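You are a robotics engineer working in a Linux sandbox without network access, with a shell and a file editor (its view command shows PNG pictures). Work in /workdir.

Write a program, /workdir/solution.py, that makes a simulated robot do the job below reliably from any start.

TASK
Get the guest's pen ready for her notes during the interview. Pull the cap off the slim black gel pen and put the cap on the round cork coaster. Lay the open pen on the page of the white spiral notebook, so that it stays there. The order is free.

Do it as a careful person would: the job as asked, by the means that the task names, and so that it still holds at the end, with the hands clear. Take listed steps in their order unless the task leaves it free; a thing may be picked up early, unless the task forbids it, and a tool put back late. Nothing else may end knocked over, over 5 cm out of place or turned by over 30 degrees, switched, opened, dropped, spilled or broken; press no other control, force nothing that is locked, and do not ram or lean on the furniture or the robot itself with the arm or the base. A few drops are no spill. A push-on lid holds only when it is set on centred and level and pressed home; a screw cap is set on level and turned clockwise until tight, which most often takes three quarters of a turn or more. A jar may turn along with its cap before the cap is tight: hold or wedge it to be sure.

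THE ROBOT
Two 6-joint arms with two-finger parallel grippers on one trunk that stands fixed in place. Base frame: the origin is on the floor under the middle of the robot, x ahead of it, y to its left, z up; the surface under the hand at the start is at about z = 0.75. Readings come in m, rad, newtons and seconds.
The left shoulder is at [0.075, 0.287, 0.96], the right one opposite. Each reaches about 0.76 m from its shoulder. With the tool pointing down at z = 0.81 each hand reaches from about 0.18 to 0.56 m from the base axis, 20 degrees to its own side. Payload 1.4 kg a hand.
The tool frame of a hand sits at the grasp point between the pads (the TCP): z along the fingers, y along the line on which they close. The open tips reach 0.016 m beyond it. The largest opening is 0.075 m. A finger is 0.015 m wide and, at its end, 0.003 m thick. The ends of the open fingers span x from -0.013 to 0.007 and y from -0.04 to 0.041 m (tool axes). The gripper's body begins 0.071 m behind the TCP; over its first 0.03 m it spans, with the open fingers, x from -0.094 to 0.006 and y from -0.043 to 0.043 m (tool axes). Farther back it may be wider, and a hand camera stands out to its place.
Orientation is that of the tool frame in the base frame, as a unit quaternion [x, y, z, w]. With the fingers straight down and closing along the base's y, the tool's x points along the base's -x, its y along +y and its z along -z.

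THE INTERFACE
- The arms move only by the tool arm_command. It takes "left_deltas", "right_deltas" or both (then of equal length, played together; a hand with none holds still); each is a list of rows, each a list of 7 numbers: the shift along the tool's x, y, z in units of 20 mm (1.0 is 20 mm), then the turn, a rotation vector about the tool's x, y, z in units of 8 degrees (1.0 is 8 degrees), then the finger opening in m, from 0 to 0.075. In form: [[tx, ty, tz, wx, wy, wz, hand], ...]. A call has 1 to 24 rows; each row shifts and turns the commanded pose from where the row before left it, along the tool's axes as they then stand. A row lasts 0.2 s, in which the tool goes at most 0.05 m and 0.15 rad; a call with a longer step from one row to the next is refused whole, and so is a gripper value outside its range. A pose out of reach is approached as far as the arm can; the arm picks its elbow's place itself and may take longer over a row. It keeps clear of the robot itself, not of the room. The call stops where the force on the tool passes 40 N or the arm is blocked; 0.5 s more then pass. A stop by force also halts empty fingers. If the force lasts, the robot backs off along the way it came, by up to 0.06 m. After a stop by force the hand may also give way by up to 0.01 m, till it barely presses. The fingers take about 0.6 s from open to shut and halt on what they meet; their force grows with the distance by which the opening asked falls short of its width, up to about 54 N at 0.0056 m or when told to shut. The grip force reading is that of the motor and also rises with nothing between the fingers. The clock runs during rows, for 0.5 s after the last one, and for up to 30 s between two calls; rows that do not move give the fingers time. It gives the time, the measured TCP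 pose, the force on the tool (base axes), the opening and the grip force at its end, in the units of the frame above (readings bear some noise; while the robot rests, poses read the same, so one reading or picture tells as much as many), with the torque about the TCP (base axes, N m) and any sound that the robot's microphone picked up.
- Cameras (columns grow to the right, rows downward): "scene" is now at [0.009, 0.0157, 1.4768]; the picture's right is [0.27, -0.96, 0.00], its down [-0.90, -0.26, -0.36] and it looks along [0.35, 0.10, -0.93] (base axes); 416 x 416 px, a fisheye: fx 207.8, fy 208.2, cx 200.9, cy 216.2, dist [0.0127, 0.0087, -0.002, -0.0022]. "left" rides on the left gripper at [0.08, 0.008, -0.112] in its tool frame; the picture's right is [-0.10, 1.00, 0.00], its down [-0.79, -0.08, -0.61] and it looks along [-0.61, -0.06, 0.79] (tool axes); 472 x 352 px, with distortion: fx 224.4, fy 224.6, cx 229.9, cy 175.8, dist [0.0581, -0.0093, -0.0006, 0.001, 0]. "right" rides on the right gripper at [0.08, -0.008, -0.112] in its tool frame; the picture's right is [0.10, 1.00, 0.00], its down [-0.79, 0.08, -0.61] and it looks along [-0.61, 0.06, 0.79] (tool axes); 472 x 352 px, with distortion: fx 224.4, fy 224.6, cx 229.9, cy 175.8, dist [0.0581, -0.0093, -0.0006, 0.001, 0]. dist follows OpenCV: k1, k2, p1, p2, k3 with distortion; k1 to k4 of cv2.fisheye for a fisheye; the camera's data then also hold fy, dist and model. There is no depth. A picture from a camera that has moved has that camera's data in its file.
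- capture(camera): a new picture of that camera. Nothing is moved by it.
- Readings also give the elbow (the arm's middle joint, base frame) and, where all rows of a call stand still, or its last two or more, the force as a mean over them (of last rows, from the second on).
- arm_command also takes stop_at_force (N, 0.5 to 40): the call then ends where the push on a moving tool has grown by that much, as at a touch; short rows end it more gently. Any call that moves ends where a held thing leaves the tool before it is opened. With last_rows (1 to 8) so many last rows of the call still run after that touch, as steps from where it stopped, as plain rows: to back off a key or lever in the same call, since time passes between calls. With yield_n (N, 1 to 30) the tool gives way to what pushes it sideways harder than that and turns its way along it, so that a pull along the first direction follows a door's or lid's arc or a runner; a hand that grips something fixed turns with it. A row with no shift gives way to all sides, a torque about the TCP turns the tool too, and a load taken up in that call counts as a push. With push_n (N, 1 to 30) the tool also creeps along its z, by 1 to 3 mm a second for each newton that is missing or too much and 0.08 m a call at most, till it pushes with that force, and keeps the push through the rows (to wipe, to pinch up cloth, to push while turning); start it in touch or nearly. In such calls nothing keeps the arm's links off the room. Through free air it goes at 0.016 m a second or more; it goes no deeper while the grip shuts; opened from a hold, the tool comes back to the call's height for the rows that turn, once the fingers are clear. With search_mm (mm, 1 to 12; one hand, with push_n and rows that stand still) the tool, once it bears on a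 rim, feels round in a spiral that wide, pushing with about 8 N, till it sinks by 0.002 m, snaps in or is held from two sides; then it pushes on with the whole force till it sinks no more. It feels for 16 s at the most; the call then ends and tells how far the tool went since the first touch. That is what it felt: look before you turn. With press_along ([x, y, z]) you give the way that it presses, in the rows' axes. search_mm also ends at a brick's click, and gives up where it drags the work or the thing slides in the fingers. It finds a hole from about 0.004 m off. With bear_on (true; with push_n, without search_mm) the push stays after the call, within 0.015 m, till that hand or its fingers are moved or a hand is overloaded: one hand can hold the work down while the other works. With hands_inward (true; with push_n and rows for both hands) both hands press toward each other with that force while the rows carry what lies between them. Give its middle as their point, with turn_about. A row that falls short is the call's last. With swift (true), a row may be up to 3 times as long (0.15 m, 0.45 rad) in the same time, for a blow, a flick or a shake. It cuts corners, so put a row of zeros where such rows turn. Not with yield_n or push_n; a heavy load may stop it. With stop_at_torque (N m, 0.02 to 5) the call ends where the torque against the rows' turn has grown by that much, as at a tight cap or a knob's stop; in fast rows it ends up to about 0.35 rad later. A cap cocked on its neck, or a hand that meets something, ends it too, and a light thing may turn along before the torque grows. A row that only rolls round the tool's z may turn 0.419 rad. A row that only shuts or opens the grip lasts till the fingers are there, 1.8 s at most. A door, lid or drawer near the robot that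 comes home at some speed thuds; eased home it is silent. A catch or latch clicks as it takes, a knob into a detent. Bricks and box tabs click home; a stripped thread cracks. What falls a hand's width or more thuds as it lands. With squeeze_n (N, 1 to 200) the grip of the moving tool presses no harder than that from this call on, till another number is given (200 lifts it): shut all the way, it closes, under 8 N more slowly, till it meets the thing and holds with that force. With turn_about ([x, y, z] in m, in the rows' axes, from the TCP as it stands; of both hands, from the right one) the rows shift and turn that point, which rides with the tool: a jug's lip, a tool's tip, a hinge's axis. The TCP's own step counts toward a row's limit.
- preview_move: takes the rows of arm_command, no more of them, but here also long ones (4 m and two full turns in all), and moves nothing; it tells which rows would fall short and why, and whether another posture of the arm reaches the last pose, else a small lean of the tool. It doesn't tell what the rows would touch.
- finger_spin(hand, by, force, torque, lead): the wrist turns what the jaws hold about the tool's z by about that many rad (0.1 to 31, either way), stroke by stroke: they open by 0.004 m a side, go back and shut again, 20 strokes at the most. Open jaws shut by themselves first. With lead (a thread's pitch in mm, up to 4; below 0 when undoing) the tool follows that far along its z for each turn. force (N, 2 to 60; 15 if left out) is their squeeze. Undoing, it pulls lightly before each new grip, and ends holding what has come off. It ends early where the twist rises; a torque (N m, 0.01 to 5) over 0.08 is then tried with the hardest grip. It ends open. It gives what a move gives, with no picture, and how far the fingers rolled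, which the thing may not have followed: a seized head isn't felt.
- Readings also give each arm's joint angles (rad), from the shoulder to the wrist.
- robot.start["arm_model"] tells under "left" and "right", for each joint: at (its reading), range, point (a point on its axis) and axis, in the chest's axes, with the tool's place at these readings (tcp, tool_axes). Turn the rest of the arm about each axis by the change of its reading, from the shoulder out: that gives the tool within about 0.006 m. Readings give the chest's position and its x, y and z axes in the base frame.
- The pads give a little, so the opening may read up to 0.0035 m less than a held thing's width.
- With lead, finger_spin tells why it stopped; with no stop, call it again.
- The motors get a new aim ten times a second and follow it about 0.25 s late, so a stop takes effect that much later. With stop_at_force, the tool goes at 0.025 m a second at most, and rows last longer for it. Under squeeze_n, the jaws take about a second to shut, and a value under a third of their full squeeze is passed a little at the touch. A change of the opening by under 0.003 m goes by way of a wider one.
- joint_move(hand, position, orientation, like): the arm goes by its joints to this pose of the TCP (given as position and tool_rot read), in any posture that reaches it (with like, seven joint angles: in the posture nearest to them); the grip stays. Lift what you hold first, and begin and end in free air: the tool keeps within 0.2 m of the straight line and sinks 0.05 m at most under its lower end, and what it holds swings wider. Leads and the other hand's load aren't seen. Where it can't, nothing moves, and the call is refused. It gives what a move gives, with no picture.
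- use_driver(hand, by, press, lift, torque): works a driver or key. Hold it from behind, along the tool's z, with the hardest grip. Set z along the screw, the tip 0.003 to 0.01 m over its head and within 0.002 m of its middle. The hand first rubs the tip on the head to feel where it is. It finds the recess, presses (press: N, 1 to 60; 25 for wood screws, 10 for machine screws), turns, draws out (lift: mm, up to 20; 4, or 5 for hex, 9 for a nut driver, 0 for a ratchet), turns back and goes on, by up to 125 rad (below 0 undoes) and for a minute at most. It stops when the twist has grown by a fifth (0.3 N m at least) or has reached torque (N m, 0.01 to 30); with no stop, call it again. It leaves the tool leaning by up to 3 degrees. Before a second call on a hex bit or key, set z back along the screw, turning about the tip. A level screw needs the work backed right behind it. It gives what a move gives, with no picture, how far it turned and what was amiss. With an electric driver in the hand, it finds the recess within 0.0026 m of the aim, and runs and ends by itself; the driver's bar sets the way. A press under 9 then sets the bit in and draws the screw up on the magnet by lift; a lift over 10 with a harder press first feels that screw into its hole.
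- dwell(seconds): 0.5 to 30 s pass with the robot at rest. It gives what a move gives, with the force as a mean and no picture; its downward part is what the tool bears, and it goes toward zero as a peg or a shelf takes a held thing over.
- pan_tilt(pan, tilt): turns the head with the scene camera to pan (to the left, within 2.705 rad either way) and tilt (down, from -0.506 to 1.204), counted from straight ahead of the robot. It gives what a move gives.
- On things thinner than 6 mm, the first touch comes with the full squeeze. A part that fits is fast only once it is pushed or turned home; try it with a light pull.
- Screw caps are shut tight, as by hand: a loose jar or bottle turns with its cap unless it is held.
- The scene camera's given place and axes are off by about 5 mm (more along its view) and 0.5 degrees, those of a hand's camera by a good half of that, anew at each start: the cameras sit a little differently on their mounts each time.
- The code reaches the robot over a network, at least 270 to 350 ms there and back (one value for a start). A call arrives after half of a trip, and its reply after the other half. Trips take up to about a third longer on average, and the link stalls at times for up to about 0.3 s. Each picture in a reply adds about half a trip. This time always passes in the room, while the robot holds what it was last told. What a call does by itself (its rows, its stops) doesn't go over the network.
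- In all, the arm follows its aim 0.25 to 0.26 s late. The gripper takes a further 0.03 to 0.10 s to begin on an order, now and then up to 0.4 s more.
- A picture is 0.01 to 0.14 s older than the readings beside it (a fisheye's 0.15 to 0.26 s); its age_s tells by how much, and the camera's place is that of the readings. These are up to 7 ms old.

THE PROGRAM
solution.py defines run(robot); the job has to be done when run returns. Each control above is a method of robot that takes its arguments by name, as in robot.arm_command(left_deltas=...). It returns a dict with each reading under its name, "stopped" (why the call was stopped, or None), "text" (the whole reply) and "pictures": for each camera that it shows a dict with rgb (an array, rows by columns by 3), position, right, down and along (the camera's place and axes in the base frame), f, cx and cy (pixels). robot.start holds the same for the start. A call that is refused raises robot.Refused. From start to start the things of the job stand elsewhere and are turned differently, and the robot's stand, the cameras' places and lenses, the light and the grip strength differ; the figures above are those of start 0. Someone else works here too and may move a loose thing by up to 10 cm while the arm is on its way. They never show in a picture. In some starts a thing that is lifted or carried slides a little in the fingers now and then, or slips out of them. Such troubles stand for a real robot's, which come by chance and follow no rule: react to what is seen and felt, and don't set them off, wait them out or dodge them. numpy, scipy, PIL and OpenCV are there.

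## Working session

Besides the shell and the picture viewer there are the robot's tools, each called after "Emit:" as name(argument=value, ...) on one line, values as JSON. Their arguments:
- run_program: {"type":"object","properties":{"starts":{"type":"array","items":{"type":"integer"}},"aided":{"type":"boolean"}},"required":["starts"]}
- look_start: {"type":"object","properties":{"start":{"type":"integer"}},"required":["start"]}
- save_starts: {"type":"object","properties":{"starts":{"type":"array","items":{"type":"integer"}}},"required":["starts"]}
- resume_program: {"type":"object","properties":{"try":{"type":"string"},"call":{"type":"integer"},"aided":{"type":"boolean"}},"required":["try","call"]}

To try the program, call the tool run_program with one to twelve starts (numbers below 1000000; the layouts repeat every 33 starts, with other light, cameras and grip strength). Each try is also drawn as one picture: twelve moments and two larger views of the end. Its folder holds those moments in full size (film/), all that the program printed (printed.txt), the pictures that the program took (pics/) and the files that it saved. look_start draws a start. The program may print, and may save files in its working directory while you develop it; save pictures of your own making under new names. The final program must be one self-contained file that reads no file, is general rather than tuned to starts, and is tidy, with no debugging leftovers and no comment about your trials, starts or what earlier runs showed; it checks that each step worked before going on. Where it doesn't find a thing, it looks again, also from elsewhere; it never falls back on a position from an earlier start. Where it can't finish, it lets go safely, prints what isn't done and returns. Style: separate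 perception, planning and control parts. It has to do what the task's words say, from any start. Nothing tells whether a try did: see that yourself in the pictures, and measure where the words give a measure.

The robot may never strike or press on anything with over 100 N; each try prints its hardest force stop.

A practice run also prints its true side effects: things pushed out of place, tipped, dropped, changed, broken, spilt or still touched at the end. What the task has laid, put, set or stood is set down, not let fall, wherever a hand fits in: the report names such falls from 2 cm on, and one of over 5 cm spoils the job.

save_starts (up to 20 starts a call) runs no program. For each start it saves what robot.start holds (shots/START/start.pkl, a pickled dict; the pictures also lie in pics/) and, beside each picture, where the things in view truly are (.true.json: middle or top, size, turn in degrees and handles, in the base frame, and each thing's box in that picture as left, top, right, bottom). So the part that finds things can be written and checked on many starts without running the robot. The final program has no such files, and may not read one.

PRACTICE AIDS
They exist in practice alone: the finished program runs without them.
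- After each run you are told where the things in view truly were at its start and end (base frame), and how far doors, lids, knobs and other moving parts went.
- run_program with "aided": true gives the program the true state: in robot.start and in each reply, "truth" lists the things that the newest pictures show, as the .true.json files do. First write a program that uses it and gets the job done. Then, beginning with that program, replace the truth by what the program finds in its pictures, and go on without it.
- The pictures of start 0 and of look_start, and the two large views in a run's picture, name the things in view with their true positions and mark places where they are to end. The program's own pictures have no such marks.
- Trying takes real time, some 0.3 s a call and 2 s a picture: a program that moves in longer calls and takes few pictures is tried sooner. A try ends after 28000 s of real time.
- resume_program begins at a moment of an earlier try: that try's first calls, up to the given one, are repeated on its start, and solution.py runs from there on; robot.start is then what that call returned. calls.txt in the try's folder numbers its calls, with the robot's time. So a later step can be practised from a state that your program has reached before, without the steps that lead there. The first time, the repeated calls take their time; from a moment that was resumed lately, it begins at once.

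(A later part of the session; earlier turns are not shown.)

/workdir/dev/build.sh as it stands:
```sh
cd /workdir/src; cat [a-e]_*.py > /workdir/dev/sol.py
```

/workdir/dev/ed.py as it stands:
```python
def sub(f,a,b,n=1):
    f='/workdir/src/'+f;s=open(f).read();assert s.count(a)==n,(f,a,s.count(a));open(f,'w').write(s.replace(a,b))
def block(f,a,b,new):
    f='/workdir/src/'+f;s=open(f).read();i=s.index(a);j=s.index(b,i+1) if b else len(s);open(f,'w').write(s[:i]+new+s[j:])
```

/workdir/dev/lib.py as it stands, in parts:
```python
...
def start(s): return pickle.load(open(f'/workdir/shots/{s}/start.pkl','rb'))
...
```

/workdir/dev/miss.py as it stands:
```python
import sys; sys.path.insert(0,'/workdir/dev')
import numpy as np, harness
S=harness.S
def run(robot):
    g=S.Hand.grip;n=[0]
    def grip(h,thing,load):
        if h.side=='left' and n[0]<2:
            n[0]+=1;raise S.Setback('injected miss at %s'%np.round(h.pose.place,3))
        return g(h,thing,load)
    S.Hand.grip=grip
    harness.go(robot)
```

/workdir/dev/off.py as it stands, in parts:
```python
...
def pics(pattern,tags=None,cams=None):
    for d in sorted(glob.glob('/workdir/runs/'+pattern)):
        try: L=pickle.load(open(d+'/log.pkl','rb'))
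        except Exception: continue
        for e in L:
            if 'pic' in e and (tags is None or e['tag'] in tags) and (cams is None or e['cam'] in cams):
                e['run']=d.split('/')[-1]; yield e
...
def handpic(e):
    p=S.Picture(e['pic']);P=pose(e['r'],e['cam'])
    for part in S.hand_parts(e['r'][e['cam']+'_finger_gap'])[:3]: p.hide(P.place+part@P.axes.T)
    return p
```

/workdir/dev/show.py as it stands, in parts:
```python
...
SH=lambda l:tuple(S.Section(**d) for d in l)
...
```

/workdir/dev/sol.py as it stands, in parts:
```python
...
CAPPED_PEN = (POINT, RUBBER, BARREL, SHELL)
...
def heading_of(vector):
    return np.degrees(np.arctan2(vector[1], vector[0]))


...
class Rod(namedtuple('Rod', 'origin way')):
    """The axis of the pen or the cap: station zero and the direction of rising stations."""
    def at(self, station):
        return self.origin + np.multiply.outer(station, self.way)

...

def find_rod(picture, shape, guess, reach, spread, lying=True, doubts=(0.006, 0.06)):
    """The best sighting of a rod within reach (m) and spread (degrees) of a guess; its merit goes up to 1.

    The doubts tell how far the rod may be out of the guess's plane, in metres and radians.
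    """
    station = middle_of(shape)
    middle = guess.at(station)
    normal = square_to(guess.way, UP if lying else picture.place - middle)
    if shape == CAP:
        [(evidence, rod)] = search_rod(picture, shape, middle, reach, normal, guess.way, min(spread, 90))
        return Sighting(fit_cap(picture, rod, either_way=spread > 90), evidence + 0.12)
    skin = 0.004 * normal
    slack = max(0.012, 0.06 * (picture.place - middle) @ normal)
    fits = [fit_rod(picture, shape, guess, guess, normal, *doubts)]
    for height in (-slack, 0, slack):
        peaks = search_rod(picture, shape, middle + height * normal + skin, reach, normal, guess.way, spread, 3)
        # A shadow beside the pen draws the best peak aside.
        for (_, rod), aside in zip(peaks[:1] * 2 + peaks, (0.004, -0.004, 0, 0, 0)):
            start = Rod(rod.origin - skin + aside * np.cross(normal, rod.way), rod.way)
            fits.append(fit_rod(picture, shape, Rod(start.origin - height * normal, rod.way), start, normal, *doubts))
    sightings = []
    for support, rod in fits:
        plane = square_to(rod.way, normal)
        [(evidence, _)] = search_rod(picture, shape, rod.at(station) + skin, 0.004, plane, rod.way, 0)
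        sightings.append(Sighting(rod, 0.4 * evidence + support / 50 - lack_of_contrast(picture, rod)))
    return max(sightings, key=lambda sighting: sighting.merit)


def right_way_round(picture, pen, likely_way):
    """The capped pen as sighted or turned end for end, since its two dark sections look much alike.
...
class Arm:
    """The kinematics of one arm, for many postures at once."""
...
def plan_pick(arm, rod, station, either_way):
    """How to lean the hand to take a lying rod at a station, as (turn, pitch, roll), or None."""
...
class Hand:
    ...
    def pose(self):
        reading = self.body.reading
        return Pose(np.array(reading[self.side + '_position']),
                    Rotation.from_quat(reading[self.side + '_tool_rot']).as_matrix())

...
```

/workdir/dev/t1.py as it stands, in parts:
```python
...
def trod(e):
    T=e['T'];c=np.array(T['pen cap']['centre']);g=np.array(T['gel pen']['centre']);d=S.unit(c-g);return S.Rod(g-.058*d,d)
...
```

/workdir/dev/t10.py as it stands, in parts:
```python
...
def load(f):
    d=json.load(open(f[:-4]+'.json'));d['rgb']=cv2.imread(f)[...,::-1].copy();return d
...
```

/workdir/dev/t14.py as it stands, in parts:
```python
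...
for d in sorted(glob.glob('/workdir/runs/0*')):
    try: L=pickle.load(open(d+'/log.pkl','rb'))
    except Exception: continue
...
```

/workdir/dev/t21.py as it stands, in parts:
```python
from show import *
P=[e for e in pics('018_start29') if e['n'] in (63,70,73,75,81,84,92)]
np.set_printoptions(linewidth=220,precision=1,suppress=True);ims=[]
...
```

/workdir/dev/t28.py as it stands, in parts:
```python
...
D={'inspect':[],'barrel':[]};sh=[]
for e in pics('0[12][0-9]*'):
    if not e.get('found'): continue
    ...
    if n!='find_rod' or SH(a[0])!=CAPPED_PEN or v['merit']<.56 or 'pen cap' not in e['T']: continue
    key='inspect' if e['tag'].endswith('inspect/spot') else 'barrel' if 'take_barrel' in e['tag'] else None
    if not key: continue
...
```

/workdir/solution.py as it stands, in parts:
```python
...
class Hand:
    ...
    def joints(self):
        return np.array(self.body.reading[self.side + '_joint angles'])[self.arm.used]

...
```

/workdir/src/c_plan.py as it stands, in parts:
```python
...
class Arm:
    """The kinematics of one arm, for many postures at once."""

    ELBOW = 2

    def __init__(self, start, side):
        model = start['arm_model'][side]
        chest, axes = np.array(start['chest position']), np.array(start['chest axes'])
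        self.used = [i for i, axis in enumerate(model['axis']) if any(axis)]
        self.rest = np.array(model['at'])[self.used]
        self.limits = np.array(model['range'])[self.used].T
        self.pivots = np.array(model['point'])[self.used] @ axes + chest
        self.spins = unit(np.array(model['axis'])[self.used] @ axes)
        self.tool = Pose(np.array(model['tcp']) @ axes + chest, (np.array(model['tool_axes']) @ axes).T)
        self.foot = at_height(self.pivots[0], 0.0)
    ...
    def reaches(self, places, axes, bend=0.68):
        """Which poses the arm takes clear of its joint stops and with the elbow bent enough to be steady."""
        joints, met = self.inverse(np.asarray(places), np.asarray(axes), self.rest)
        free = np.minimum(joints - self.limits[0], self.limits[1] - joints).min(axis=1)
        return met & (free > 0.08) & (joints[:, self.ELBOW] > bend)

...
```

Emit:
run_program(starts=[1,9,17,28], aided=true)

```text
start 1: the program ran to its end; ended at 268 s after 128 calls; force stops 0; side effects: none; picture: runs/025_start1/film.png
truly, at the start (base frame, m): gel pen middle [0.47, -0.089, 0.755], turned -120.0 degrees; coaster middle [0.613, -0.278, 0.753], turned 98.0 degrees; spiral notebook middle [0.601, 0.077, 0.761], turned 45.0 degrees; lid middle [0.24, -0.38, 0.96], turned 19.0 degrees; water bottle middle [0.24, -0.38, 0.856], turned 19.0 degrees; pen cap middle [0.532, -0.126, 0.756], turned -120.0 degrees; tall glass middle [0.31, -0.48, 0.825], turned 0.0 degrees; sponge middle [0.55, -0.44, 0.766]
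truly, at the end (base frame, m): gel pen middle [0.445, -0.173, 0.755], turned 28.0 degrees; coaster middle [0.613, -0.278, 0.753], turned 98.0 degrees; spiral notebook middle [0.601, 0.077, 0.761], turned 45.0 degrees; pen cap middle [0.412, -0.109, 0.756], turned 28.0 degrees; water bottle middle [0.24, -0.38, 0.856], turned 19.0 degrees; sponge middle [0.55, -0.44, 0.766]; marker pen cap middle [0.643, -0.385, 0.759], turned 85.0 degrees; marker pen middle [0.69, -0.39, 0.758], turned 85.0 degrees; highlighter middle [0.681, -0.448, 0.758], turned 98.0 degrees; guest boom arm middle [0.884, -0.19, 0.948], turned to -0.0 degrees (shut 0.0, open 45.0)
truly, parts that move: dial turns from 0 (shut) to 355 (open) degrees: 0 at the start, 0 to 0 on the way, 0 at the end; guest boom forearm turns from 0 (shut) to 45 (open) degrees: -0 at the start, -0 to -0 on the way, -0 at the end; guest boom arm turns from 0 (shut) to 45 (open) degrees: -0 at the start, -0 to -0 on the way, -0 at the end
['-31/-31', '19/19', '68/68', '117/117', 'the right arm fell short of its aim', '117/117', 'the right arm fell short of its aim', '117/117', 'the right arm fell short of its aim', '117/117']
calls 128 t 268 cpu 38

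start 9: the program ran to its end; ended at 407 s after 213 calls; force stops 0; side effects: none; picture: runs/025_start9/film.png
truly, at the start (base frame, m): gel pen middle [0.47, -0.139, 0.755], turned -120.0 degrees; coaster middle [0.631, -0.239, 0.753], turned 77.0 degrees; spiral notebook middle [0.601, 0.027, 0.761], turned 45.0 degrees; pen cap middle [0.532, -0.176, 0.756], turned -120.0 degrees; water bottle middle [0.24, -0.43, 0.856], turned 20.0 degrees; sponge middle [0.55, -0.49, 0.766]; marker pen cap middle [0.643, -0.435, 0.759], turned 85.0 degrees
truly, at the end (base frame, m): gel pen middle [0.44, -0.196, 0.755], turned 178.0 degrees; coaster middle [0.631, -0.239, 0.753], turned 77.0 degrees; spiral notebook middle [0.601, 0.027, 0.761], turned 45.0 degrees; pen cap middle [0.436, -0.268, 0.755], turned 178.0 degrees; water bottle middle [0.24, -0.43, 0.856], turned 20.0 degrees; sponge middle [0.55, -0.49, 0.766]; marker pen cap middle [0.643, -0.435, 0.759], turned 85.0 degrees; highlighter cap middle [0.634, -0.504, 0.759], turned 98.0 degrees; marker pen middle [0.69, -0.44, 0.758], turned 85.0 degrees; highlighter middle [0.681, -0.498, 0.758], turned 98.0 degrees
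truly, parts that move: guest pop screen turns from 0 (shut) to 150 (open) degrees: -0 at the start, -0 to -0 on the way, -0 at the end; dial turns from 0 (shut) to 355 (open) degrees: 0 at the start, 0 to 0 on the way, 0 at the end; guest boom forearm turns from 0 (shut) to 45 (open) degrees: -0 at the start, -0 to -0 on the way, -0 at the end; guest boom arm turns from 0 (shut) to 45 (open) degrees: -0 at the start, -0 to -0 on the way, -0 at the end
['-32/-31', '18/19', '69/69', '118/120', '167/168', '-144/-143', '-94/-93']
calls 213 t 406 cpu 48

start 17: the program ran to its end; ended at 294 s after 141 calls; force stops 0; side effects: none; picture: runs/025_start17/film.png
truly, at the start (base frame, m): gel pen middle [0.47, -0.139, 0.755], turned -120.0 degrees; coaster middle [0.621, -0.334, 0.753], turned -112.0 degrees; spiral notebook middle [0.601, 0.027, 0.761], turned 45.0 degrees; lid middle [0.24, -0.43, 0.96], turned 20.0 degrees; water bottle middle [0.24, -0.43, 0.856], turned 20.0 degrees; pen cap middle [0.532, -0.176, 0.756], turned -120.0 degrees; guest pop screen middle [0.716, 0.281, 1.06], turned to -0.0 degrees (shut 0.0, open 150.0); tall glass middle [0.31, -0.53, 0.825], turned 0.0 degrees; guest microphone middle [0.786, 0.244, 0.982], turned -28.0 degrees; guest shock mount middle [0.802, 0.222, 0.954], turned to -0.0 degrees (shut 0.0, open 20.0)
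truly, at the end (base frame, m): gel pen middle [0.451, -0.231, 0.755], turned 29.0 degrees; coaster middle [0.621, -0.334, 0.753], turned -112.0 degrees; spiral notebook middle [0.601, 0.027, 0.761], turned 45.0 degrees; pen cap middle [0.417, -0.167, 0.756], turned 29.0 degrees; water bottle middle [0.24, -0.43, 0.856], turned 20.0 degrees; lid middle [0.24, -0.43, 0.96], turned 20.0 degrees; tall glass middle [0.31, -0.53, 0.825], turned 0.0 degrees
truly, parts that move: guest pop screen turns from 0 (shut) to 150 (open) degrees: -0 at the start, -0 to -0 on the way, -0 at the end; guest shock mount turns from 0 (shut) to 20 (open) degrees: -0 at the start, -0 to -0 on the way, -0 at the end; dial turns from 0 (shut) to 355 (open) degrees: 0 at the start, 0 to 0 on the way, 0 at the end; guest boom forearm turns from 0 (shut) to 45 (open) degrees: -0 at the start, -0 to -0 on the way, -0 at the end; guest boom arm turns from 0 (shut) to 45 (open) degrees: -0 at the start, -0 to -0 on the way, -0 at the end
['-33/-31', '17/19', '66/68', '118/118', 'the right arm fell short of its aim', '117/118', 'the right arm fell short of its aim', '116/118', 'the right arm fell short of its aim', '117/118']
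calls 141 t 294 cpu 41

start 28: the program ran to its end; ended at 445 s after 233 calls; force stops 0; side effects: none; picture: runs/025_start28/film.png
truly, at the start (base frame, m): gel pen middle [0.47, -0.189, 0.755], turned -120.0 degrees; coaster middle [0.577, -0.383, 0.753], turned -12.0 degrees; spiral notebook middle [0.601, -0.023, 0.761], turned 45.0 degrees; lid middle [0.24, -0.48, 0.96], turned 20.0 degrees; tall glass middle [0.31, -0.58, 0.825], turned 0.0 degrees; water bottle middle [0.24, -0.48, 0.856], turned 20.0 degrees; mug middle [0.32, -0.74, 0.797], turned -160.0 degrees; dial middle [0.47, -0.67, 0.798], turned to 0.0 degrees (shut 0.0, open 355.0); kitchen timer middle [0.47, -0.67, 0.767], turned 10.0 degrees; sponge middle [0.55, -0.54, 0.766]; highlighter cap middle [0.634, -0.554, 0.759], turned 98.0 degrees; marker pen cap middle [0.643, -0.485, 0.759], turned 85.0 degrees; pen cap middle [0.532, -0.226, 0.756], turned -120.0 degrees
truly, at the end (base frame, m): gel pen middle [0.438, -0.248, 0.755], turned 174.0 degrees; coaster middle [0.577, -0.383, 0.753], turned -12.0 degrees; spiral notebook middle [0.601, -0.023, 0.761], turned 45.0 degrees; pen cap middle [0.429, -0.32, 0.756], turned 174.0 degrees; water bottle middle [0.24, -0.48, 0.856], turned 20.0 degrees; marker pen cap middle [0.643, -0.485, 0.759], turned 85.0 degrees; sponge middle [0.55, -0.54, 0.766]; tall glass middle [0.31, -0.58, 0.825], turned 0.0 degrees; marker pen middle [0.69, -0.49, 0.758], turned 85.0 degrees; highlighter cap middle [0.634, -0.554, 0.759], turned 98.0 degrees; highlighter middle [0.681, -0.548, 0.758], turned 98.0 degrees; dial middle [0.47, -0.67, 0.798], turned to 0.0 degrees (shut 0.0, open 355.0); kitchen timer middle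 [0.47, -0.67, 0.767], turned 10.0 degrees; guest boom arm middle [0.884, -0.29, 0.948], turned to -0.0 degrees (shut 0.0, open 45.0)
truly, parts that move: dial turns from 0 (shut) to 355 (open) degrees: 0 at the start, 0 to 0 on the way, 0 at the end; guest boom forearm turns from 0 (shut) to 45 (open) degrees: -0 at the start, -0 to -0 on the way, -0 at the end; guest boom arm turns from 0 (shut) to 45 (open) degrees: -0 at the start, -0 to -0 on the way, -0 at the end
['-28/-31', '22/18', '71/68', '119/116', '165/164', '-144/-147', '-94/-97']
calls 233 t 445 cpu 51
```

```bash
cd /workdir; cp dev/sol_v5.py solution.py
```

```text
(no output)
```

```bash
cd /workdir/dev; cat > t29.py <<'E'
from show import *
from sol import *
n0=0;bad=[];bad2=[];raw=0
for e in pics('0[12][0-9]*'):
    if not e.get('found'): continue
    n,a,k,v=e['found'][0]
    if n!='find_rod' or SH(a[0])!=CAPPED_PEN or v['merit']<.56 or 'pen cap' not in e['T'] or not e['tag'].endswith('inspect/spot'): continue
    p=handpic(e);r=Rod(**v['rod']);t=trod(e).way;n0+=1;raw+=r.way@t<0
    if right_way_round(p,r,0*t).way@t<0: bad.append((e['run'],e['n']))
    if right_way_round(p,r,-t).way@t<0: bad2.append((e['run'],e['n']))
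print(n0,'views; reversed before:',raw,'; without prior:',bad,'; against a wrong prior:',bad2)
for d in sorted(glob.glob('/workdir/runs/025*')):
    print({(e['tag'],l[l.find('('):][:36]) for e in pickle.load(open(d+'/log.pkl','rb')) if 'kw' in e for l in e['r']['text'].splitlines() if 'reach' in l})
E
python t29.py; cd ..; awk 'length>120' dev/sol.py; cp dev/sol.py dev/sol_v6.py; cp dev/miss.py solution.py
```

```text
99 views; reversed before: 5 ; without prior: [] ; against a wrong prior: []
{('pick/move/ease_to', '(row 5: joint 6 at its end (1 is at '), ('pick/move/ease_to', '(row 4: joint 6 at its end (1 is at '), ('pick/move/ease_to', '(row 10: joint 6 at its end (1 is at')}
{('pick/move/ease_to', '(row 7: joint 6 at its end (1 is at '), ('pick/move/ease_to', '(row 4: joint 6 at its end (1 is at '), ('pick/touch_down', '(row 1: joint 6 at its end (1 is at ')}
set()
set()
```

Emit:
run_program(starts=[29], aided=true)

```text
start 29: the program ran to its end; ended at 284 s after 113 calls; force stops 0; side effects: none; picture: runs/026_start29/film.png
truly, at the start (base frame, m): gel pen middle [0.57, -0.089, 0.755], turned -120.0 degrees; coaster middle [0.685, -0.212, 0.753], turned -81.0 degrees; spiral notebook middle [0.701, 0.077, 0.761], turned 45.0 degrees; water bottle middle [0.34, -0.38, 0.856], turned 20.0 degrees; pen cap middle [0.632, -0.126, 0.756], turned -120.0 degrees; sponge middle [0.65, -0.44, 0.766]
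truly, at the end (base frame, m): gel pen middle [0.665, 0.094, 0.768], turned -106.0 degrees; coaster middle [0.687, -0.212, 0.753], turned -81.0 degrees; spiral notebook middle [0.701, 0.077, 0.761], turned 45.0 degrees; lid middle [0.34, -0.38, 0.96], turned 20.0 degrees; water bottle middle [0.34, -0.38, 0.856], turned 20.0 degrees; tall glass middle [0.41, -0.48, 0.825], turned 0.0 degrees; mug middle [0.42, -0.64, 0.797], turned -160.0 degrees; dial middle [0.57, -0.57, 0.798], turned to 0.0 degrees (shut 0.0, open 355.0); kitchen timer middle [0.57, -0.57, 0.767], turned 10.0 degrees
truly, parts that move: dial turns from 0 (shut) to 355 (open) degrees: 0 at the start, 0 to 0 on the way, 0 at the end; guest boom arm turns from 0 (shut) to 45 (open) degrees: -0 at the start, -0 to -0 on the way, -0 at the end; guest boom forearm turns from 0 (shut) to 45 (open) degrees: -0 at the start, -0 to -0 on the way, -0 at the end; guest shock mount turns from 0 (shut) to 20 (open) degrees: -0 at the start, -0 to -0 on the way, -0 at the end; guest microphone clamp slides from -2 (shut) to 3 (open) mm: -0 at the start, -0 to -0 on the way, -0 at the end; guest pop screen turns from 0 (shut) to 150 (open) degrees: -0 at the start, -0 to -0 on the way, -0 at the end
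Setback: injected miss at [ 0.491 -0.116  0.815].
Setback: injected miss at [ 0.483 -0.096  0.814].
Done.
calls 113 t 284 cpu 33
```

```bash
cd /workdir; cp dev/sol.py solution.py; md5sum solution.py dev/sol_v6.py
```

```text
fb7d7d289eba6bfba53629f2a3c5f219  solution.py
fb7d7d289eba6bfba53629f2a3c5f219  dev/sol_v6.py
```

```bash
cd /workdir/dev; python - <<'E'
from show import *
for run in ('025_start1','025_start17'):
    L=pickle.load(open('../runs/%s/log.pkl'%run,'rb'));arm=S.Arm(pickle.load(open('../shots/%s/start.pkl'%run.split('start')[1],'rb')),'right')
    M=[e for e in L if 'kw' in e];k=0
    for a,e in zip(M,M[1:]):
        if 'out of reach' in e['r']['text']:
            print(run,e['n'],a['tag'],'->',e['tag'],'wrist',a['r']['right_joint angles'][-1],'->',e['r']['right_joint angles'][-1],'turn asked %.0f'%(8*sum(r[5] for r in e['kw']['right_deltas'])),e['r'].get("right joints allow a turn about the tool's z of"))
    print(arm.limits[:,-1])
E
```

```text
025_start1 110 pick/move/ease_to -> pick/move/ease_to wrist -2.049 -> -2.054 turn asked 2 [4.363, 0.0]
025_start1 120 pick/move/ease_to -> pick/move/ease_to wrist -2.053 -> -2.053 turn asked -1 [4.363, 0.0]
025_start1 125 pick/move/ease_to -> pick/move/ease_to wrist -2.049 -> -2.053 turn asked 2 [4.189, 0.0]
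[-2.059  2.059]
025_start17 111 pick/move/ease_to -> pick/move/ease_to wrist -2.046 -> -2.044 turn asked 2 [4.363, 0.0]
025_start17 126 pick/touch_down -> pick/touch_down wrist -2.042 -> -2.042 turn asked 0 [4.363, 0.0]
025_start17 137 pick/move/ease_to -> pick/move/ease_to wrist -2.044 -> -2.044 turn asked -2 [4.363, 0.0]
[-2.059  2.059]
```

```bash
cd /workdir/dev; python - <<'E'
import pickle,glob,numpy as np
from ed import *
m=[]
for f in sorted(glob.glob('../runs/01[1-9]*/log.pkl')+glob.glob('../runs/02[246]*/log.pkl')):
    if '018_start29' in f: continue
    L=pickle.load(open(f,'rb'));m.append((max(abs(e['r'][s+'_joint angles'][-1]) for e in L for s in('left','right')),f.split('/')[2]))
print(len(m),sorted(m)[-5:])
sub('c_plan.py','''    ELBOW = 2
''','''    ELBOW = 2
    # How far plans keep from the joint stops (rad); the wrist needs room for corrections by eye.
    LEEWAY = np.array([0.08, 0.08, 0.08, 0.08, 0.08, 0.3])
''')
sub('c_plan.py','''        free = np.minimum(joints - self.limits[0], self.limits[1] - joints).min(axis=1)
        return met & (free > 0.08) & (joints[:, self.ELBOW] > bend)''','''        free = np.minimum(joints - self.limits[0], self.limits[1] - joints)
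        return met & (free > self.LEEWAY).all(axis=1) & (joints[:, self.ELBOW] > bend)''')
E
sh build.sh; cp spin.py ../solution.py
```

```text
50 [(1.473, '014_start32'), (1.475, '012_start25'), (1.52, '012_start32'), (1.557, '014_start35'), (1.756, '024_start29')]
```

Emit:
run_program(starts=[1,17], aided=true)

```text
start 1: the program ran to its end; ended at 409 s after 224 calls; force stops 0; side effects: none; picture: runs/027_start1/film.png
truly, at the start (base frame, m): gel pen middle [0.47, -0.089, 0.755], turned -120.0 degrees; coaster middle [0.613, -0.278, 0.753], turned 98.0 degrees; spiral notebook middle [0.601, 0.077, 0.761], turned 45.0 degrees; lid middle [0.24, -0.38, 0.96], turned 19.0 degrees; water bottle middle [0.24, -0.38, 0.856], turned 19.0 degrees; pen cap middle [0.532, -0.126, 0.756], turned -120.0 degrees; tall glass middle [0.31, -0.48, 0.825], turned 0.0 degrees; sponge middle [0.55, -0.44, 0.766]
truly, at the end (base frame, m): gel pen middle [0.449, -0.173, 0.755], turned 29.0 degrees; coaster middle [0.613, -0.278, 0.753], turned 98.0 degrees; spiral notebook middle [0.601, 0.077, 0.761], turned 45.0 degrees; pen cap middle [0.414, -0.11, 0.756], turned 29.0 degrees; water bottle middle [0.24, -0.38, 0.856], turned 19.0 degrees; sponge middle [0.55, -0.44, 0.766]; marker pen cap middle [0.643, -0.385, 0.759], turned 85.0 degrees; marker pen middle [0.69, -0.39, 0.758], turned 85.0 degrees; highlighter middle [0.681, -0.448, 0.758], turned 98.0 degrees; guest boom arm middle [0.884, -0.19, 0.948], turned to -0.0 degrees (shut 0.0, open 45.0)
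truly, parts that move: dial turns from 0 (shut) to 355 (open) degrees: 0 at the start, 0 to 0 on the way, 0 at the end; guest boom forearm turns from 0 (shut) to 45 (open) degrees: -0 at the start, -0 to -0 on the way, -0 at the end; guest boom arm turns from 0 (shut) to 45 (open) degrees: -0 at the start, -0 to -0 on the way, -0 at the end
['-31/-31', '19/19', '69/69', '119/119', 'it no longer lies where it was seen', '118/119', 'the right arm fell short of its aim', '118/119', 'the right arm fell short of its aim', '118/119']
calls 224 t 409 cpu 54

start 17: the program ran to its end; ended at 296 s after 141 calls; force stops 0; side effects: none; picture: runs/027_start17/film.png
truly, at the start (base frame, m): gel pen middle [0.47, -0.139, 0.755], turned -120.0 degrees; coaster middle [0.621, -0.334, 0.753], turned -112.0 degrees; spiral notebook middle [0.601, 0.027, 0.761], turned 45.0 degrees; lid middle [0.24, -0.43, 0.96], turned 20.0 degrees; water bottle middle [0.24, -0.43, 0.856], turned 20.0 degrees; pen cap middle [0.532, -0.176, 0.756], turned -120.0 degrees; guest pop screen middle [0.716, 0.281, 1.06], turned to -0.0 degrees (shut 0.0, open 150.0); tall glass middle [0.31, -0.53, 0.825], turned 0.0 degrees; guest microphone middle [0.786, 0.244, 0.982], turned -28.0 degrees; guest shock mount middle [0.802, 0.222, 0.954], turned to -0.0 degrees (shut 0.0, open 20.0)
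truly, at the end (base frame, m): gel pen middle [0.446, -0.233, 0.755], turned 27.0 degrees; coaster middle [0.621, -0.334, 0.753], turned -112.0 degrees; spiral notebook middle [0.601, 0.027, 0.761], turned 45.0 degrees; water bottle middle [0.24, -0.43, 0.856], turned 20.0 degrees; pen cap middle [0.414, -0.168, 0.755], turned 27.0 degrees; lid middle [0.24, -0.43, 0.96], turned 20.0 degrees; tall glass middle [0.31, -0.53, 0.825], turned 0.0 degrees
truly, parts that move: guest pop screen turns from 0 (shut) to 150 (open) degrees: -0 at the start, -0 to -0 on the way, -0 at the end; guest shock mount turns from 0 (shut) to 20 (open) degrees: -0 at the start, -0 to -0 on the way, -0 at the end; dial turns from 0 (shut) to 355 (open) degrees: 0 at the start, 0 to 0 on the way, 0 at the end; guest boom forearm turns from 0 (shut) to 45 (open) degrees: -0 at the start, -0 to -0 on the way, -0 at the end; guest boom arm turns from 0 (shut) to 45 (open) degrees: -0 at the start, -0 to -0 on the way, -0 at the end
['-33/-31', '17/19', '65/67', '116/116', 'the right arm fell short of its aim', '116/116', 'the right arm fell short of its aim', '116/116', 'the right arm fell short of its aim', '116/116']
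calls 141 t 295 cpu 41
```

```bash
cd /workdir; cp dev/sol.py solution.py; cp dev/sol.py dev/sol_v7.py; md5sum solution.py
```

```text
de69a82bc99de066f98dfe63b6dcc534  solution.py
```

```bash
cd /workdir/dev; python - <<'E'
from show import *
for run in ('027_start17','027_start1'):
    L=pickle.load(open('../runs/%s/log.pkl'%run,'rb'));arm=S.Arm(pickle.load(open('../shots/%s/start.pkl'%run.split('start')[1],'rb')),'right')
    i=[k for k,e in enumerate(L) if 'kw' in e and 'out of reach' in e['r']['text']][0]
    for e in L[i-(9 if run.endswith('17') else 1):i+1]:
        r=e['r']
        if 'pic' in e:
            rod=S.Rod(**e['found'][0][3]['rod']);print(e['n'],e['tag'],'rod %.0f'%S.heading_of(rod.way),np.round(rod.at(.07),3),S.plan_pick(arm,rod,.07,True))
        else: print(e['n'],e['tag'],r['right_joint angles'][4:],'facing %.0f'%S.heading_of(-pose(r,'right').axes[:,0]),[l[l.find('('):][:30] for l in r['text'].splitlines() if 'reach' in l])
E
```

```text
109 search/inspect/travel/move/ease_to [0.815, 1.513, -2.047] facing 128 []
110 search/inspect/spot rod 116 [ 0.443 -0.227  0.762] (180, 16, 0)
111 pick/move/ease_to [0.871, 1.676, -2.044] facing 133 []
112 pick/move/ease_to [0.475, 1.717, -2.044] facing 132 []
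113 pick/follow/spot rod 116 [ 0.441 -0.228  0.765] (180, 16, 0)
114 pick/move/ease_to [0.546, 1.759, -2.044] facing 132 []
115 pick/move/ease_to [0.379, 1.789, -2.044] facing 130 []
116 pick/follow/spot rod 117 [ 0.441 -0.228  0.766] (180, 16, 0)
117 pick/move/ease_to [0.408, 1.806, -2.044] facing 131 []
118 pick/move/ease_to [0.405, 1.806, -2.044] facing 132 ['(row 2: joint 6 at its end (1 ']
175 pick/follow/spot rod 119 [ 0.443 -0.172  0.754] (180, 16, 0)
176 pick/move/ease_to [0.431, 1.81, -2.054] facing 140 ['(row 4: joint 6 at its end (1 ']
```

```bash
cd /workdir; wc -l src/*; cat src/a_head.py src/c_plan.py
```

```text
  138 src/a_head.py
   52 src/b_perc.py
  252 src/b_rod.py
   60 src/b_tab.py
  225 src/c_plan.py
  219 src/d_ctl.py
  426 src/e_job.py
 1372 total
"""Uncap the gel pen, put its cap on the cork coaster and lay the pen on the notebook.

Lengths are in metres and places in the base frame unless a name says otherwise.
"""
import itertools
from collections import namedtuple

import cv2
import numpy as np
from scipy.ndimage import gaussian_filter1d
from scipy.optimize import least_squares
from scipy.spatial.transform import Rotation

# ======================================================================================
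# The things and the hand
# ======================================================================================

UP = np.array([0.0, 0.0, 1.0])
TABLE_Z = 0.75
COASTER_Z = TABLE_Z + 0.006
COASTER_RADIUS = 0.05
PAGE_Z = TABLE_Z + 0.012
PAGE_HALF = np.array([0.14, 0.105])
ROD_RADIUS = 0.006

# Pen and cap are rods. Stations along them count from the pen's metal point.
Section = namedtuple('Section', 'start end light')
POINT = Section(0.0, 0.015, True)
RUBBER = Section(0.015, 0.058, False)
BARREL = Section(0.058, 0.102, True)
NECK = Section(0.102, 0.122, True)
SHELL = Section(0.102, 0.144, False)
CAPPED_PEN = (POINT, RUBBER, BARREL, SHELL)
OPEN_PEN = (POINT, RUBBER, BARREL, NECK)
CAP = (SHELL,)
OUTLINE = ((0.0, 0.015, 0.016, 0.035, 0.057, 0.059, 0.101, 0.103, 0.131, 0.144),
           (0.0006, 0.0036, 0.0043, 0.0055, 0.0056, 0.0052, 0.0052, 0.0058, 0.0056, 0.0037))

Sighting = namedtuple('Sighting', 'rod merit')

# Where the fingers hold a rod, in tool axes, and the stations at which they take the pen.
GRIP_POINT = np.array([0.0, 0.0, 0.009])
CAP_GRIP = 0.130
PEN_GRIP = 0.042
# Things are carried low, and pointing a little to the right suits both arms.
CARRY_Z = TABLE_Z + 0.045
WORK_HEADING = -25


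def middle_of(shape):
    return (shape[0].start + shape[-1].end) / 2


def ends_of(shape):
    return np.array([shape[0].start, shape[-1].end])


def unit(vectors):
    return vectors / np.linalg.norm(vectors, axis=-1, keepdims=True)


def square_to(way, towards):
    """The unit vector square to way that lies nearest to towards."""
    return unit(towards - (towards @ way) * way)


def heading_of(vector):
    return np.degrees(np.arctan2(vector[1], vector[0]))


def way_of(heading):
    return np.array([np.cos(np.radians(heading)), np.sin(np.radians(heading)), 0.0])


def at_height(point, height):
    return np.array([point[0], point[1], height])


def corners(xs, ys, zs):
    return np.array(list(itertools.product(xs, ys, zs)))


class Rod(namedtuple('Rod', 'origin way')):
    """The axis of the pen or the cap: station zero and the direction of rising stations."""

    def at(self, station):
        return self.origin + np.multiply.outer(station, self.way)

    def laid(self, station, floor):
        """This rod lying level on a floor, with that station straight below where it is."""
        way = square_to(UP, self.way)
        return Rod(at_height(self.at(station), floor + ROD_RADIUS) - station * way, way)

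    def seen_on(self, floor, station, eye):
        """This rod moved along the line of sight to that station till it lies on a floor."""
        ray = self.at(station) - eye
        return Rod(self.origin + ray * ((floor + ROD_RADIUS - eye[2]) / ray[2] - 1), self.way)


class Pose(namedtuple('Pose', 'place axes')):
    """A tool frame; the columns of axes are its x, y and z."""

    def shifted(self, shift):
        return Pose(self.place + shift, self.axes)

    def to_base(self, rod):
        return Rod(self.place + self.axes @ rod.origin, self.axes @ rod.way)

    def to_tool(self, rod):
        return Rod((rod.origin - self.place) @ self.axes, rod.way @ self.axes)


class Disc(namedtuple('Disc', 'middle radius')):
    """A round place to lay things on; the middle lies in its top."""

    def margin(self, points):
        return self.radius - np.linalg.norm((points - self.middle)[..., :2], axis=-1)


class Page(namedtuple('Page', 'middle heading')):
    """The notebook's page; the heading is that of its long side."""

    def margin(self, points):
        sides = np.column_stack([way_of(self.heading), way_of(self.heading + 90)])
        return (PAGE_HALF - np.abs((points - self.middle) @ sides)).min(axis=-1)


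def hand_parts(gap):
    """Corner points, in tool axes, of the two fingers, the rail behind them and the camera."""
    fingers = [np.vstack([corners((-0.008, 0.008), side * (gap / 2 + np.array([0, 0.004])), (0.016,)),
                          corners((-0.03, 0.008), side * (gap / 2 + np.array([0, 0.025])), (-0.052, -0.071))])
               for side in (1, -1)]
    rail = corners((-0.094, 0.008), (-0.045, 0.045), (-0.066, -0.1))
    camera = np.array([(x, y, z) for y in (-0.029, 0.029)
                       for x, z in ((0.097, -0.099), (0.111, -0.118), (0.078, -0.144), (0.0, -0.125))])
    return fingers + [rail, camera]


# ======================================================================================
# Planning
# ======================================================================================

class Arm:
    """The kinematics of one arm, for many postures at once."""

    ELBOW = 2
    # How far plans keep from the joint stops (rad); the wrist needs room for corrections by eye.
    LEEWAY = np.array([0.08, 0.08, 0.08, 0.08, 0.08, 0.3])

    def __init__(self, start, side):
        model = start['arm_model'][side]
        chest, axes = np.array(start['chest position']), np.array(start['chest axes'])
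        self.used = [i for i, axis in enumerate(model['axis']) if any(axis)]
        self.rest = np.array(model['at'])[self.used]
        self.limits = np.array(model['range'])[self.used].T
        self.pivots = np.array(model['point'])[self.used] @ axes + chest
        self.spins = unit(np.array(model['axis'])[self.used] @ axes)
        self.tool = Pose(np.array(model['tcp']) @ axes + chest, (np.array(model['tool_axes']) @ axes).T)
        self.foot = at_height(self.pivots[0], 0.0)
        self.inward = -np.sign(self.foot[1])

    def forward(self, joints):
        """Tool places, tool axes, joint pivots and joint axes for rows of joint angles."""
        turn, shift = np.tile(np.eye(3), (len(joints), 1, 1)), np.zeros(3)
        pivots, spins = [], []
        for pivot, spin, angles in zip(self.pivots, self.spins, (joints - self.rest).T):
            pivots.append(turn @ pivot + shift)
            spins.append(turn @ spin)
            turn = turn @ Rotation.from_rotvec(np.outer(angles, spin)).as_matrix()
            shift = pivots[-1] - turn @ pivot
        return turn @ self.tool.place + shift, turn @ self.tool.axes, np.stack(pivots, 1), np.stack(spins, 1)

    def inverse(self, places, axes, start):
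        """Joint angles for tool poses, by damped least squares from a start, and which are met."""
        joints = np.tile(start, (len(places), 1))
        for _ in range(25):
            now_places, now_axes, pivots, spins = self.forward(joints)
            turns = Rotation.from_matrix(axes @ now_axes.transpose(0, 2, 1)).as_rotvec()
            error = np.hstack([places - now_places, 0.2 * turns])
            met = np.linalg.norm(error, axis=1) < 1e-4
            if met.all():
                break
            rates = np.concatenate([np.cross(spins, now_places[:, None] - pivots), 0.2 * spins], axis=2)
            step = (rates @ np.linalg.solve(rates.transpose(0, 2, 1) @ rates + 1e-4 * np.eye(6), error[..., None]))
            step = step[..., 0] / np.maximum(1, np.abs(step).max(axis=1) / 0.4)
            joints = np.clip(joints + step, *self.limits)
        return joints, met

    def reaches(self, places, axes, bend=0.68):
        """Which poses the arm takes clear of its joint stops and with the elbow bent enough to be steady."""
        joints, met = self.inverse(np.asarray(places), np.asarray(axes), self.rest)
        free = np.minimum(joints - self.limits[0], self.limits[1] - joints)
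        return met & (free > self.LEEWAY).all(axis=1) & (joints[:, self.ELBOW] > bend)

    def bodies(self, joints, gap):
        """Convex sets of points that cover the arm and its hand."""
        place, axes, pivots, _ = (value[0] for value in self.forward(joints[None]))
        bones = np.vstack([pivots[1:], place - 0.1 * axes[:, 2]])
        ball = 0.048 * unit(np.delete(corners(*[(-1, 0, 1)] * 3), 13, axis=0))
        links = [point + ball for a, b in zip(bones, bones[1:]) for point in np.linspace(a, b, 8)]
        return links + [place + part @ axes.T for part in hand_parts(gap)]


def hand_axes(way, pitch, roll=0.0):
    """Tool axes with the jaws astride a direction; pitch points the fingers along it, roll leans them about it."""
    top = square_to(way, UP)
    lean = Rotation.from_euler('XY', [roll, -pitch], degrees=True).as_matrix()
    return np.column_stack([way, np.cross(top, way), top]) @ lean @ np.diag([-1.0, 1.0, -1.0])


def body_clearance(axes):
    """How far the rail and the camera stay above the grip point, if the hand is tilted more than it reads."""
    body = np.vstack(hand_parts(0.0)[2:]) - GRIP_POINT
    return (body @ axes[2] - 0.13 * np.linalg.norm(body, axis=1)).min()


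def pose_with(point, axes, in_tool=GRIP_POINT):
    """The tool pose that has a point at given tool coordinates."""
    return Pose(point - axes @ in_tool, axes)


def first_reachable(arm, poses, headroom=0.0):
    """The index of the first pose that the arm reaches, also by the headroom higher up, or None."""
    for begin in range(0, len(poses), 150):
        places, axes = (np.array(column) for column in zip(*poses[begin:begin + 150]))
        good = arm.reaches(places, axes)
        if headroom and good.any():
            good &= arm.reaches(places + headroom * UP, axes)
        if good.any():
            return begin + int(good.argmax())
    return None


def plan_high(arm, bearing, radius):
    """A pose above everything on the table, at a bearing from straight ahead towards the other arm."""
    way = way_of(arm.inward * bearing)
    poses = [Pose(arm.foot + radius * way + 1.03 * UP, hand_axes(way, pitch)) for pitch in range(4, 40, 2)]
    return poses[first_reachable(arm, poses) or 0]


def plan_view(arm, point, way, distance):
    """A pose from which the hand's camera looks along a rod that lies round a point, or None."""
    outward = heading_of(point - arm.foot)
    turn = (heading_of(way) - outward + 180) % 360 - 180
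    turn -= 180 * np.sign(turn) * (abs(turn) > 100)
    options = sorted((pitch + 0.4 * abs(turn) * share + 0.7 * roll + 600 * back, pitch, roll, share, back)
                     for pitch in range(8, 38, 4) for roll in (0, 10, 20)
                     for share in (0, 0.5, 1) for back in (0, 0.03, 0.06, 0.1))
    poses = []
    for _, pitch, roll, share, back in options:
        facing = way_of(outward + turn * (1 - share))
        axes = hand_axes(facing, pitch, -np.sign(turn) * roll)
        poses.append(pose_with(point - back * facing, axes, np.array([-0.003, 0.0, distance])))
    index = first_reachable(arm, poses)
    return None if index is None else poses[index]


def plan_pick(arm, rod, station, either_way):
    """How to lean the hand to take a lying rod at a station, as (turn, pitch, roll), or None."""
    outward = square_to(UP, rod.at(station) - arm.foot)
    options = sorted((abs(pitch - 16) + 2 * max(0, pitch - 25) + roll ** 2 / 10 + abs(skew)
                      - 15 * way_of(heading_of(rod.way) + flip) @ outward, (flip + skew, pitch, roll))
                     for flip in ((0, 180) if either_way else (0,)) for skew in (0, 12, -12)
                     for pitch in range(-11, 38, 3) for roll in (0, 7, -7, 14, -14, 20, -20)
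                     if body_clearance(hand_axes(way_of(0), pitch, roll)) > 0.004)
    for spare in (0.018, 0.0):
        poses = [pick_pose(rod, station, lean).shifted(spare * outward) for _, lean in options]
        index = first_reachable(arm, poses, 0.03)
        if index is not None:
            return options[index][1]
    return None


def pick_pose(rod, station, lean):
    turn, pitch, roll = lean
    return pose_with(rod.at(station), hand_axes(way_of(heading_of(rod.way) + turn), pitch, roll))


def plan_nudge(page, shape, rod, station):
    """A line along the notebook's edge from a free spot past the rod's end, or None if the station is clear of it."""
    rod = rod.laid(station, TABLE_Z)
    if not -0.04 < page.margin(rod.at(station)) < 0.02:
        return None
    outward = min((way_of(page.heading + turn) for turn in (0, 90, 180, 270)),
                  key=lambda way: page.margin(rod.at(middle_of(shape)) + 0.01 * way))
    along = square_to(outward, rod.way)
    spots = rod.at(ends_of(shape)) + np.outer((-0.025, 0.025), along) + 0.016 * outward
    return Rod(max(spots, key=page.margin), along)


def plan_lay(arm, load, shape, place):
    """The pose that lays a held rod, given in tool axes, well inside a place: (cost, pose) or None.

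    The hand stays upright, and the rod level and handy for both arms, as far as the reach allows.
    """
    spots = grid_points(place.middle, way_of(0), way_of(90), 0.13, 0.13, 0.01).reshape(-1, 3)
    spots = spots[place.margin(spots) > 0.018]
    fingers = np.vstack(hand_parts(0.015)[:2])
    middle = load.at(middle_of(shape))
    outward = heading_of(place.middle - arm.foot)
    off_centre = np.linalg.norm(spots - place.middle, axis=1) / place.margin(place.middle)
    clearance, lean = (-0.008, 45) if shape == CAP else (0.002, 24)
    options = []
    for facing, pitch, roll in itertools.product([WORK_HEADING, *(outward + np.arange(-80, 81, 20))],
                                                 range(-12, 49, 4), np.linspace(-lean, lean, 7)):
        axes = hand_axes(way_of(facing), pitch, roll)
        ends = (load.at(ends_of(shape)) - middle) @ axes.T
        rise = max(ROD_RADIUS - ends[:, 2].min(), -((fingers - middle) @ axes[2]).min())
        if rise > 0.021 or body_clearance(axes) < clearance:
            continue
        margin = place.margin(spots[:, None] + ends).min(axis=1)
        places = spots + rise * UP - axes @ middle
        aligned = (axes @ load.way) @ way_of(WORK_HEADING)
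        turn = np.arccos(np.clip(aligned if shape == CAPPED_PEN else abs(aligned), -1, 1))
        costs = (2 * off_centre + 3 * np.exp(-margin / 0.015) + 80 * rise + 2 * abs(load.way @ axes[2])
                 + 0.6 * turn + (roll / 30) ** 2)
        wrists = np.linalg.norm((places - 0.24 * axes[:, 2] - arm.foot)[:, :2], axis=1)
        keep = (margin > 0.004) & (wrists < 0.54)
        options += [(cost, Pose(point, axes)) for cost, point in zip(costs[keep], places[keep])]
    options.sort(key=lambda option: option[0])
    index = first_reachable(arm, [pose for _, pose in options], 0.03)
    return None if index is None else options[index]


def barrel_pose(pen, pitch):
    """The left hand's pose round the rubber grip of a pen that the right hand holds up."""
    return pose_with(pen.at(PEN_GRIP), hand_axes(pen.way, pitch, -45))


def barrel_view(pen, distance):
    """The left hand's pose for a nearly square look at a pen that the right hand holds up."""
    return pose_with(pen.at(0.06), hand_axes(pen.way, 10, -45), np.array([0.03 - 0.35 * distance, 0.0, distance]))


def plan_barrel_pitch(left, page):
    """The angle between the left hand and the pen that later lets it lay the pen level on the page."""
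    pen = Rod(np.zeros(3), way_of(0))
    options = [(np.inf, 28)]
    for pitch in (20, 24, 28, 32):
        load = barrel_pose(pen, pitch).to_tool(pen)
        plan = plan_lay(left, load, OPEN_PEN, page)
        if plan:
            options.append((plan[0] + pitch / 30, pitch))
    return min(options)[1]


def plan_meeting(left, right, load, lay, barrel_pitch):
    """The right hand's pose that holds the pen up for the left, over where it lay if it can, or None."""
    pitch = np.degrees(np.arcsin(load.way[2]))
    options = sorted((np.hypot(dx, dy) + abs(heading - heading_of(lay.way)) / 600, dx, dy, heading)
                     for dx in np.arange(-0.2, 0.11, 0.02) for dy in np.arange(-0.1, 0.21, 0.02)
                     for heading in (-30, -20, -10, 0))
    for _, dx, dy, heading in options:
        way = way_of(heading)
        cap = at_height(lay.at(PEN_GRIP) + (dx, dy, 0), CARRY_Z) + (CAP_GRIP - PEN_GRIP) * way
        hold = pose_with(cap, hand_axes(way, pitch, 45), load.at(CAP_GRIP))
        pen = hold.to_base(load)
        if (left.reaches(*zip(barrel_pose(pen, barrel_pitch), barrel_view(pen, 0.055)), bend=0.85).all()
                and right.reaches(*zip(hold, hold.shifted(0.05 * way)), bend=0.8).all()):
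            return hold
    return None
```

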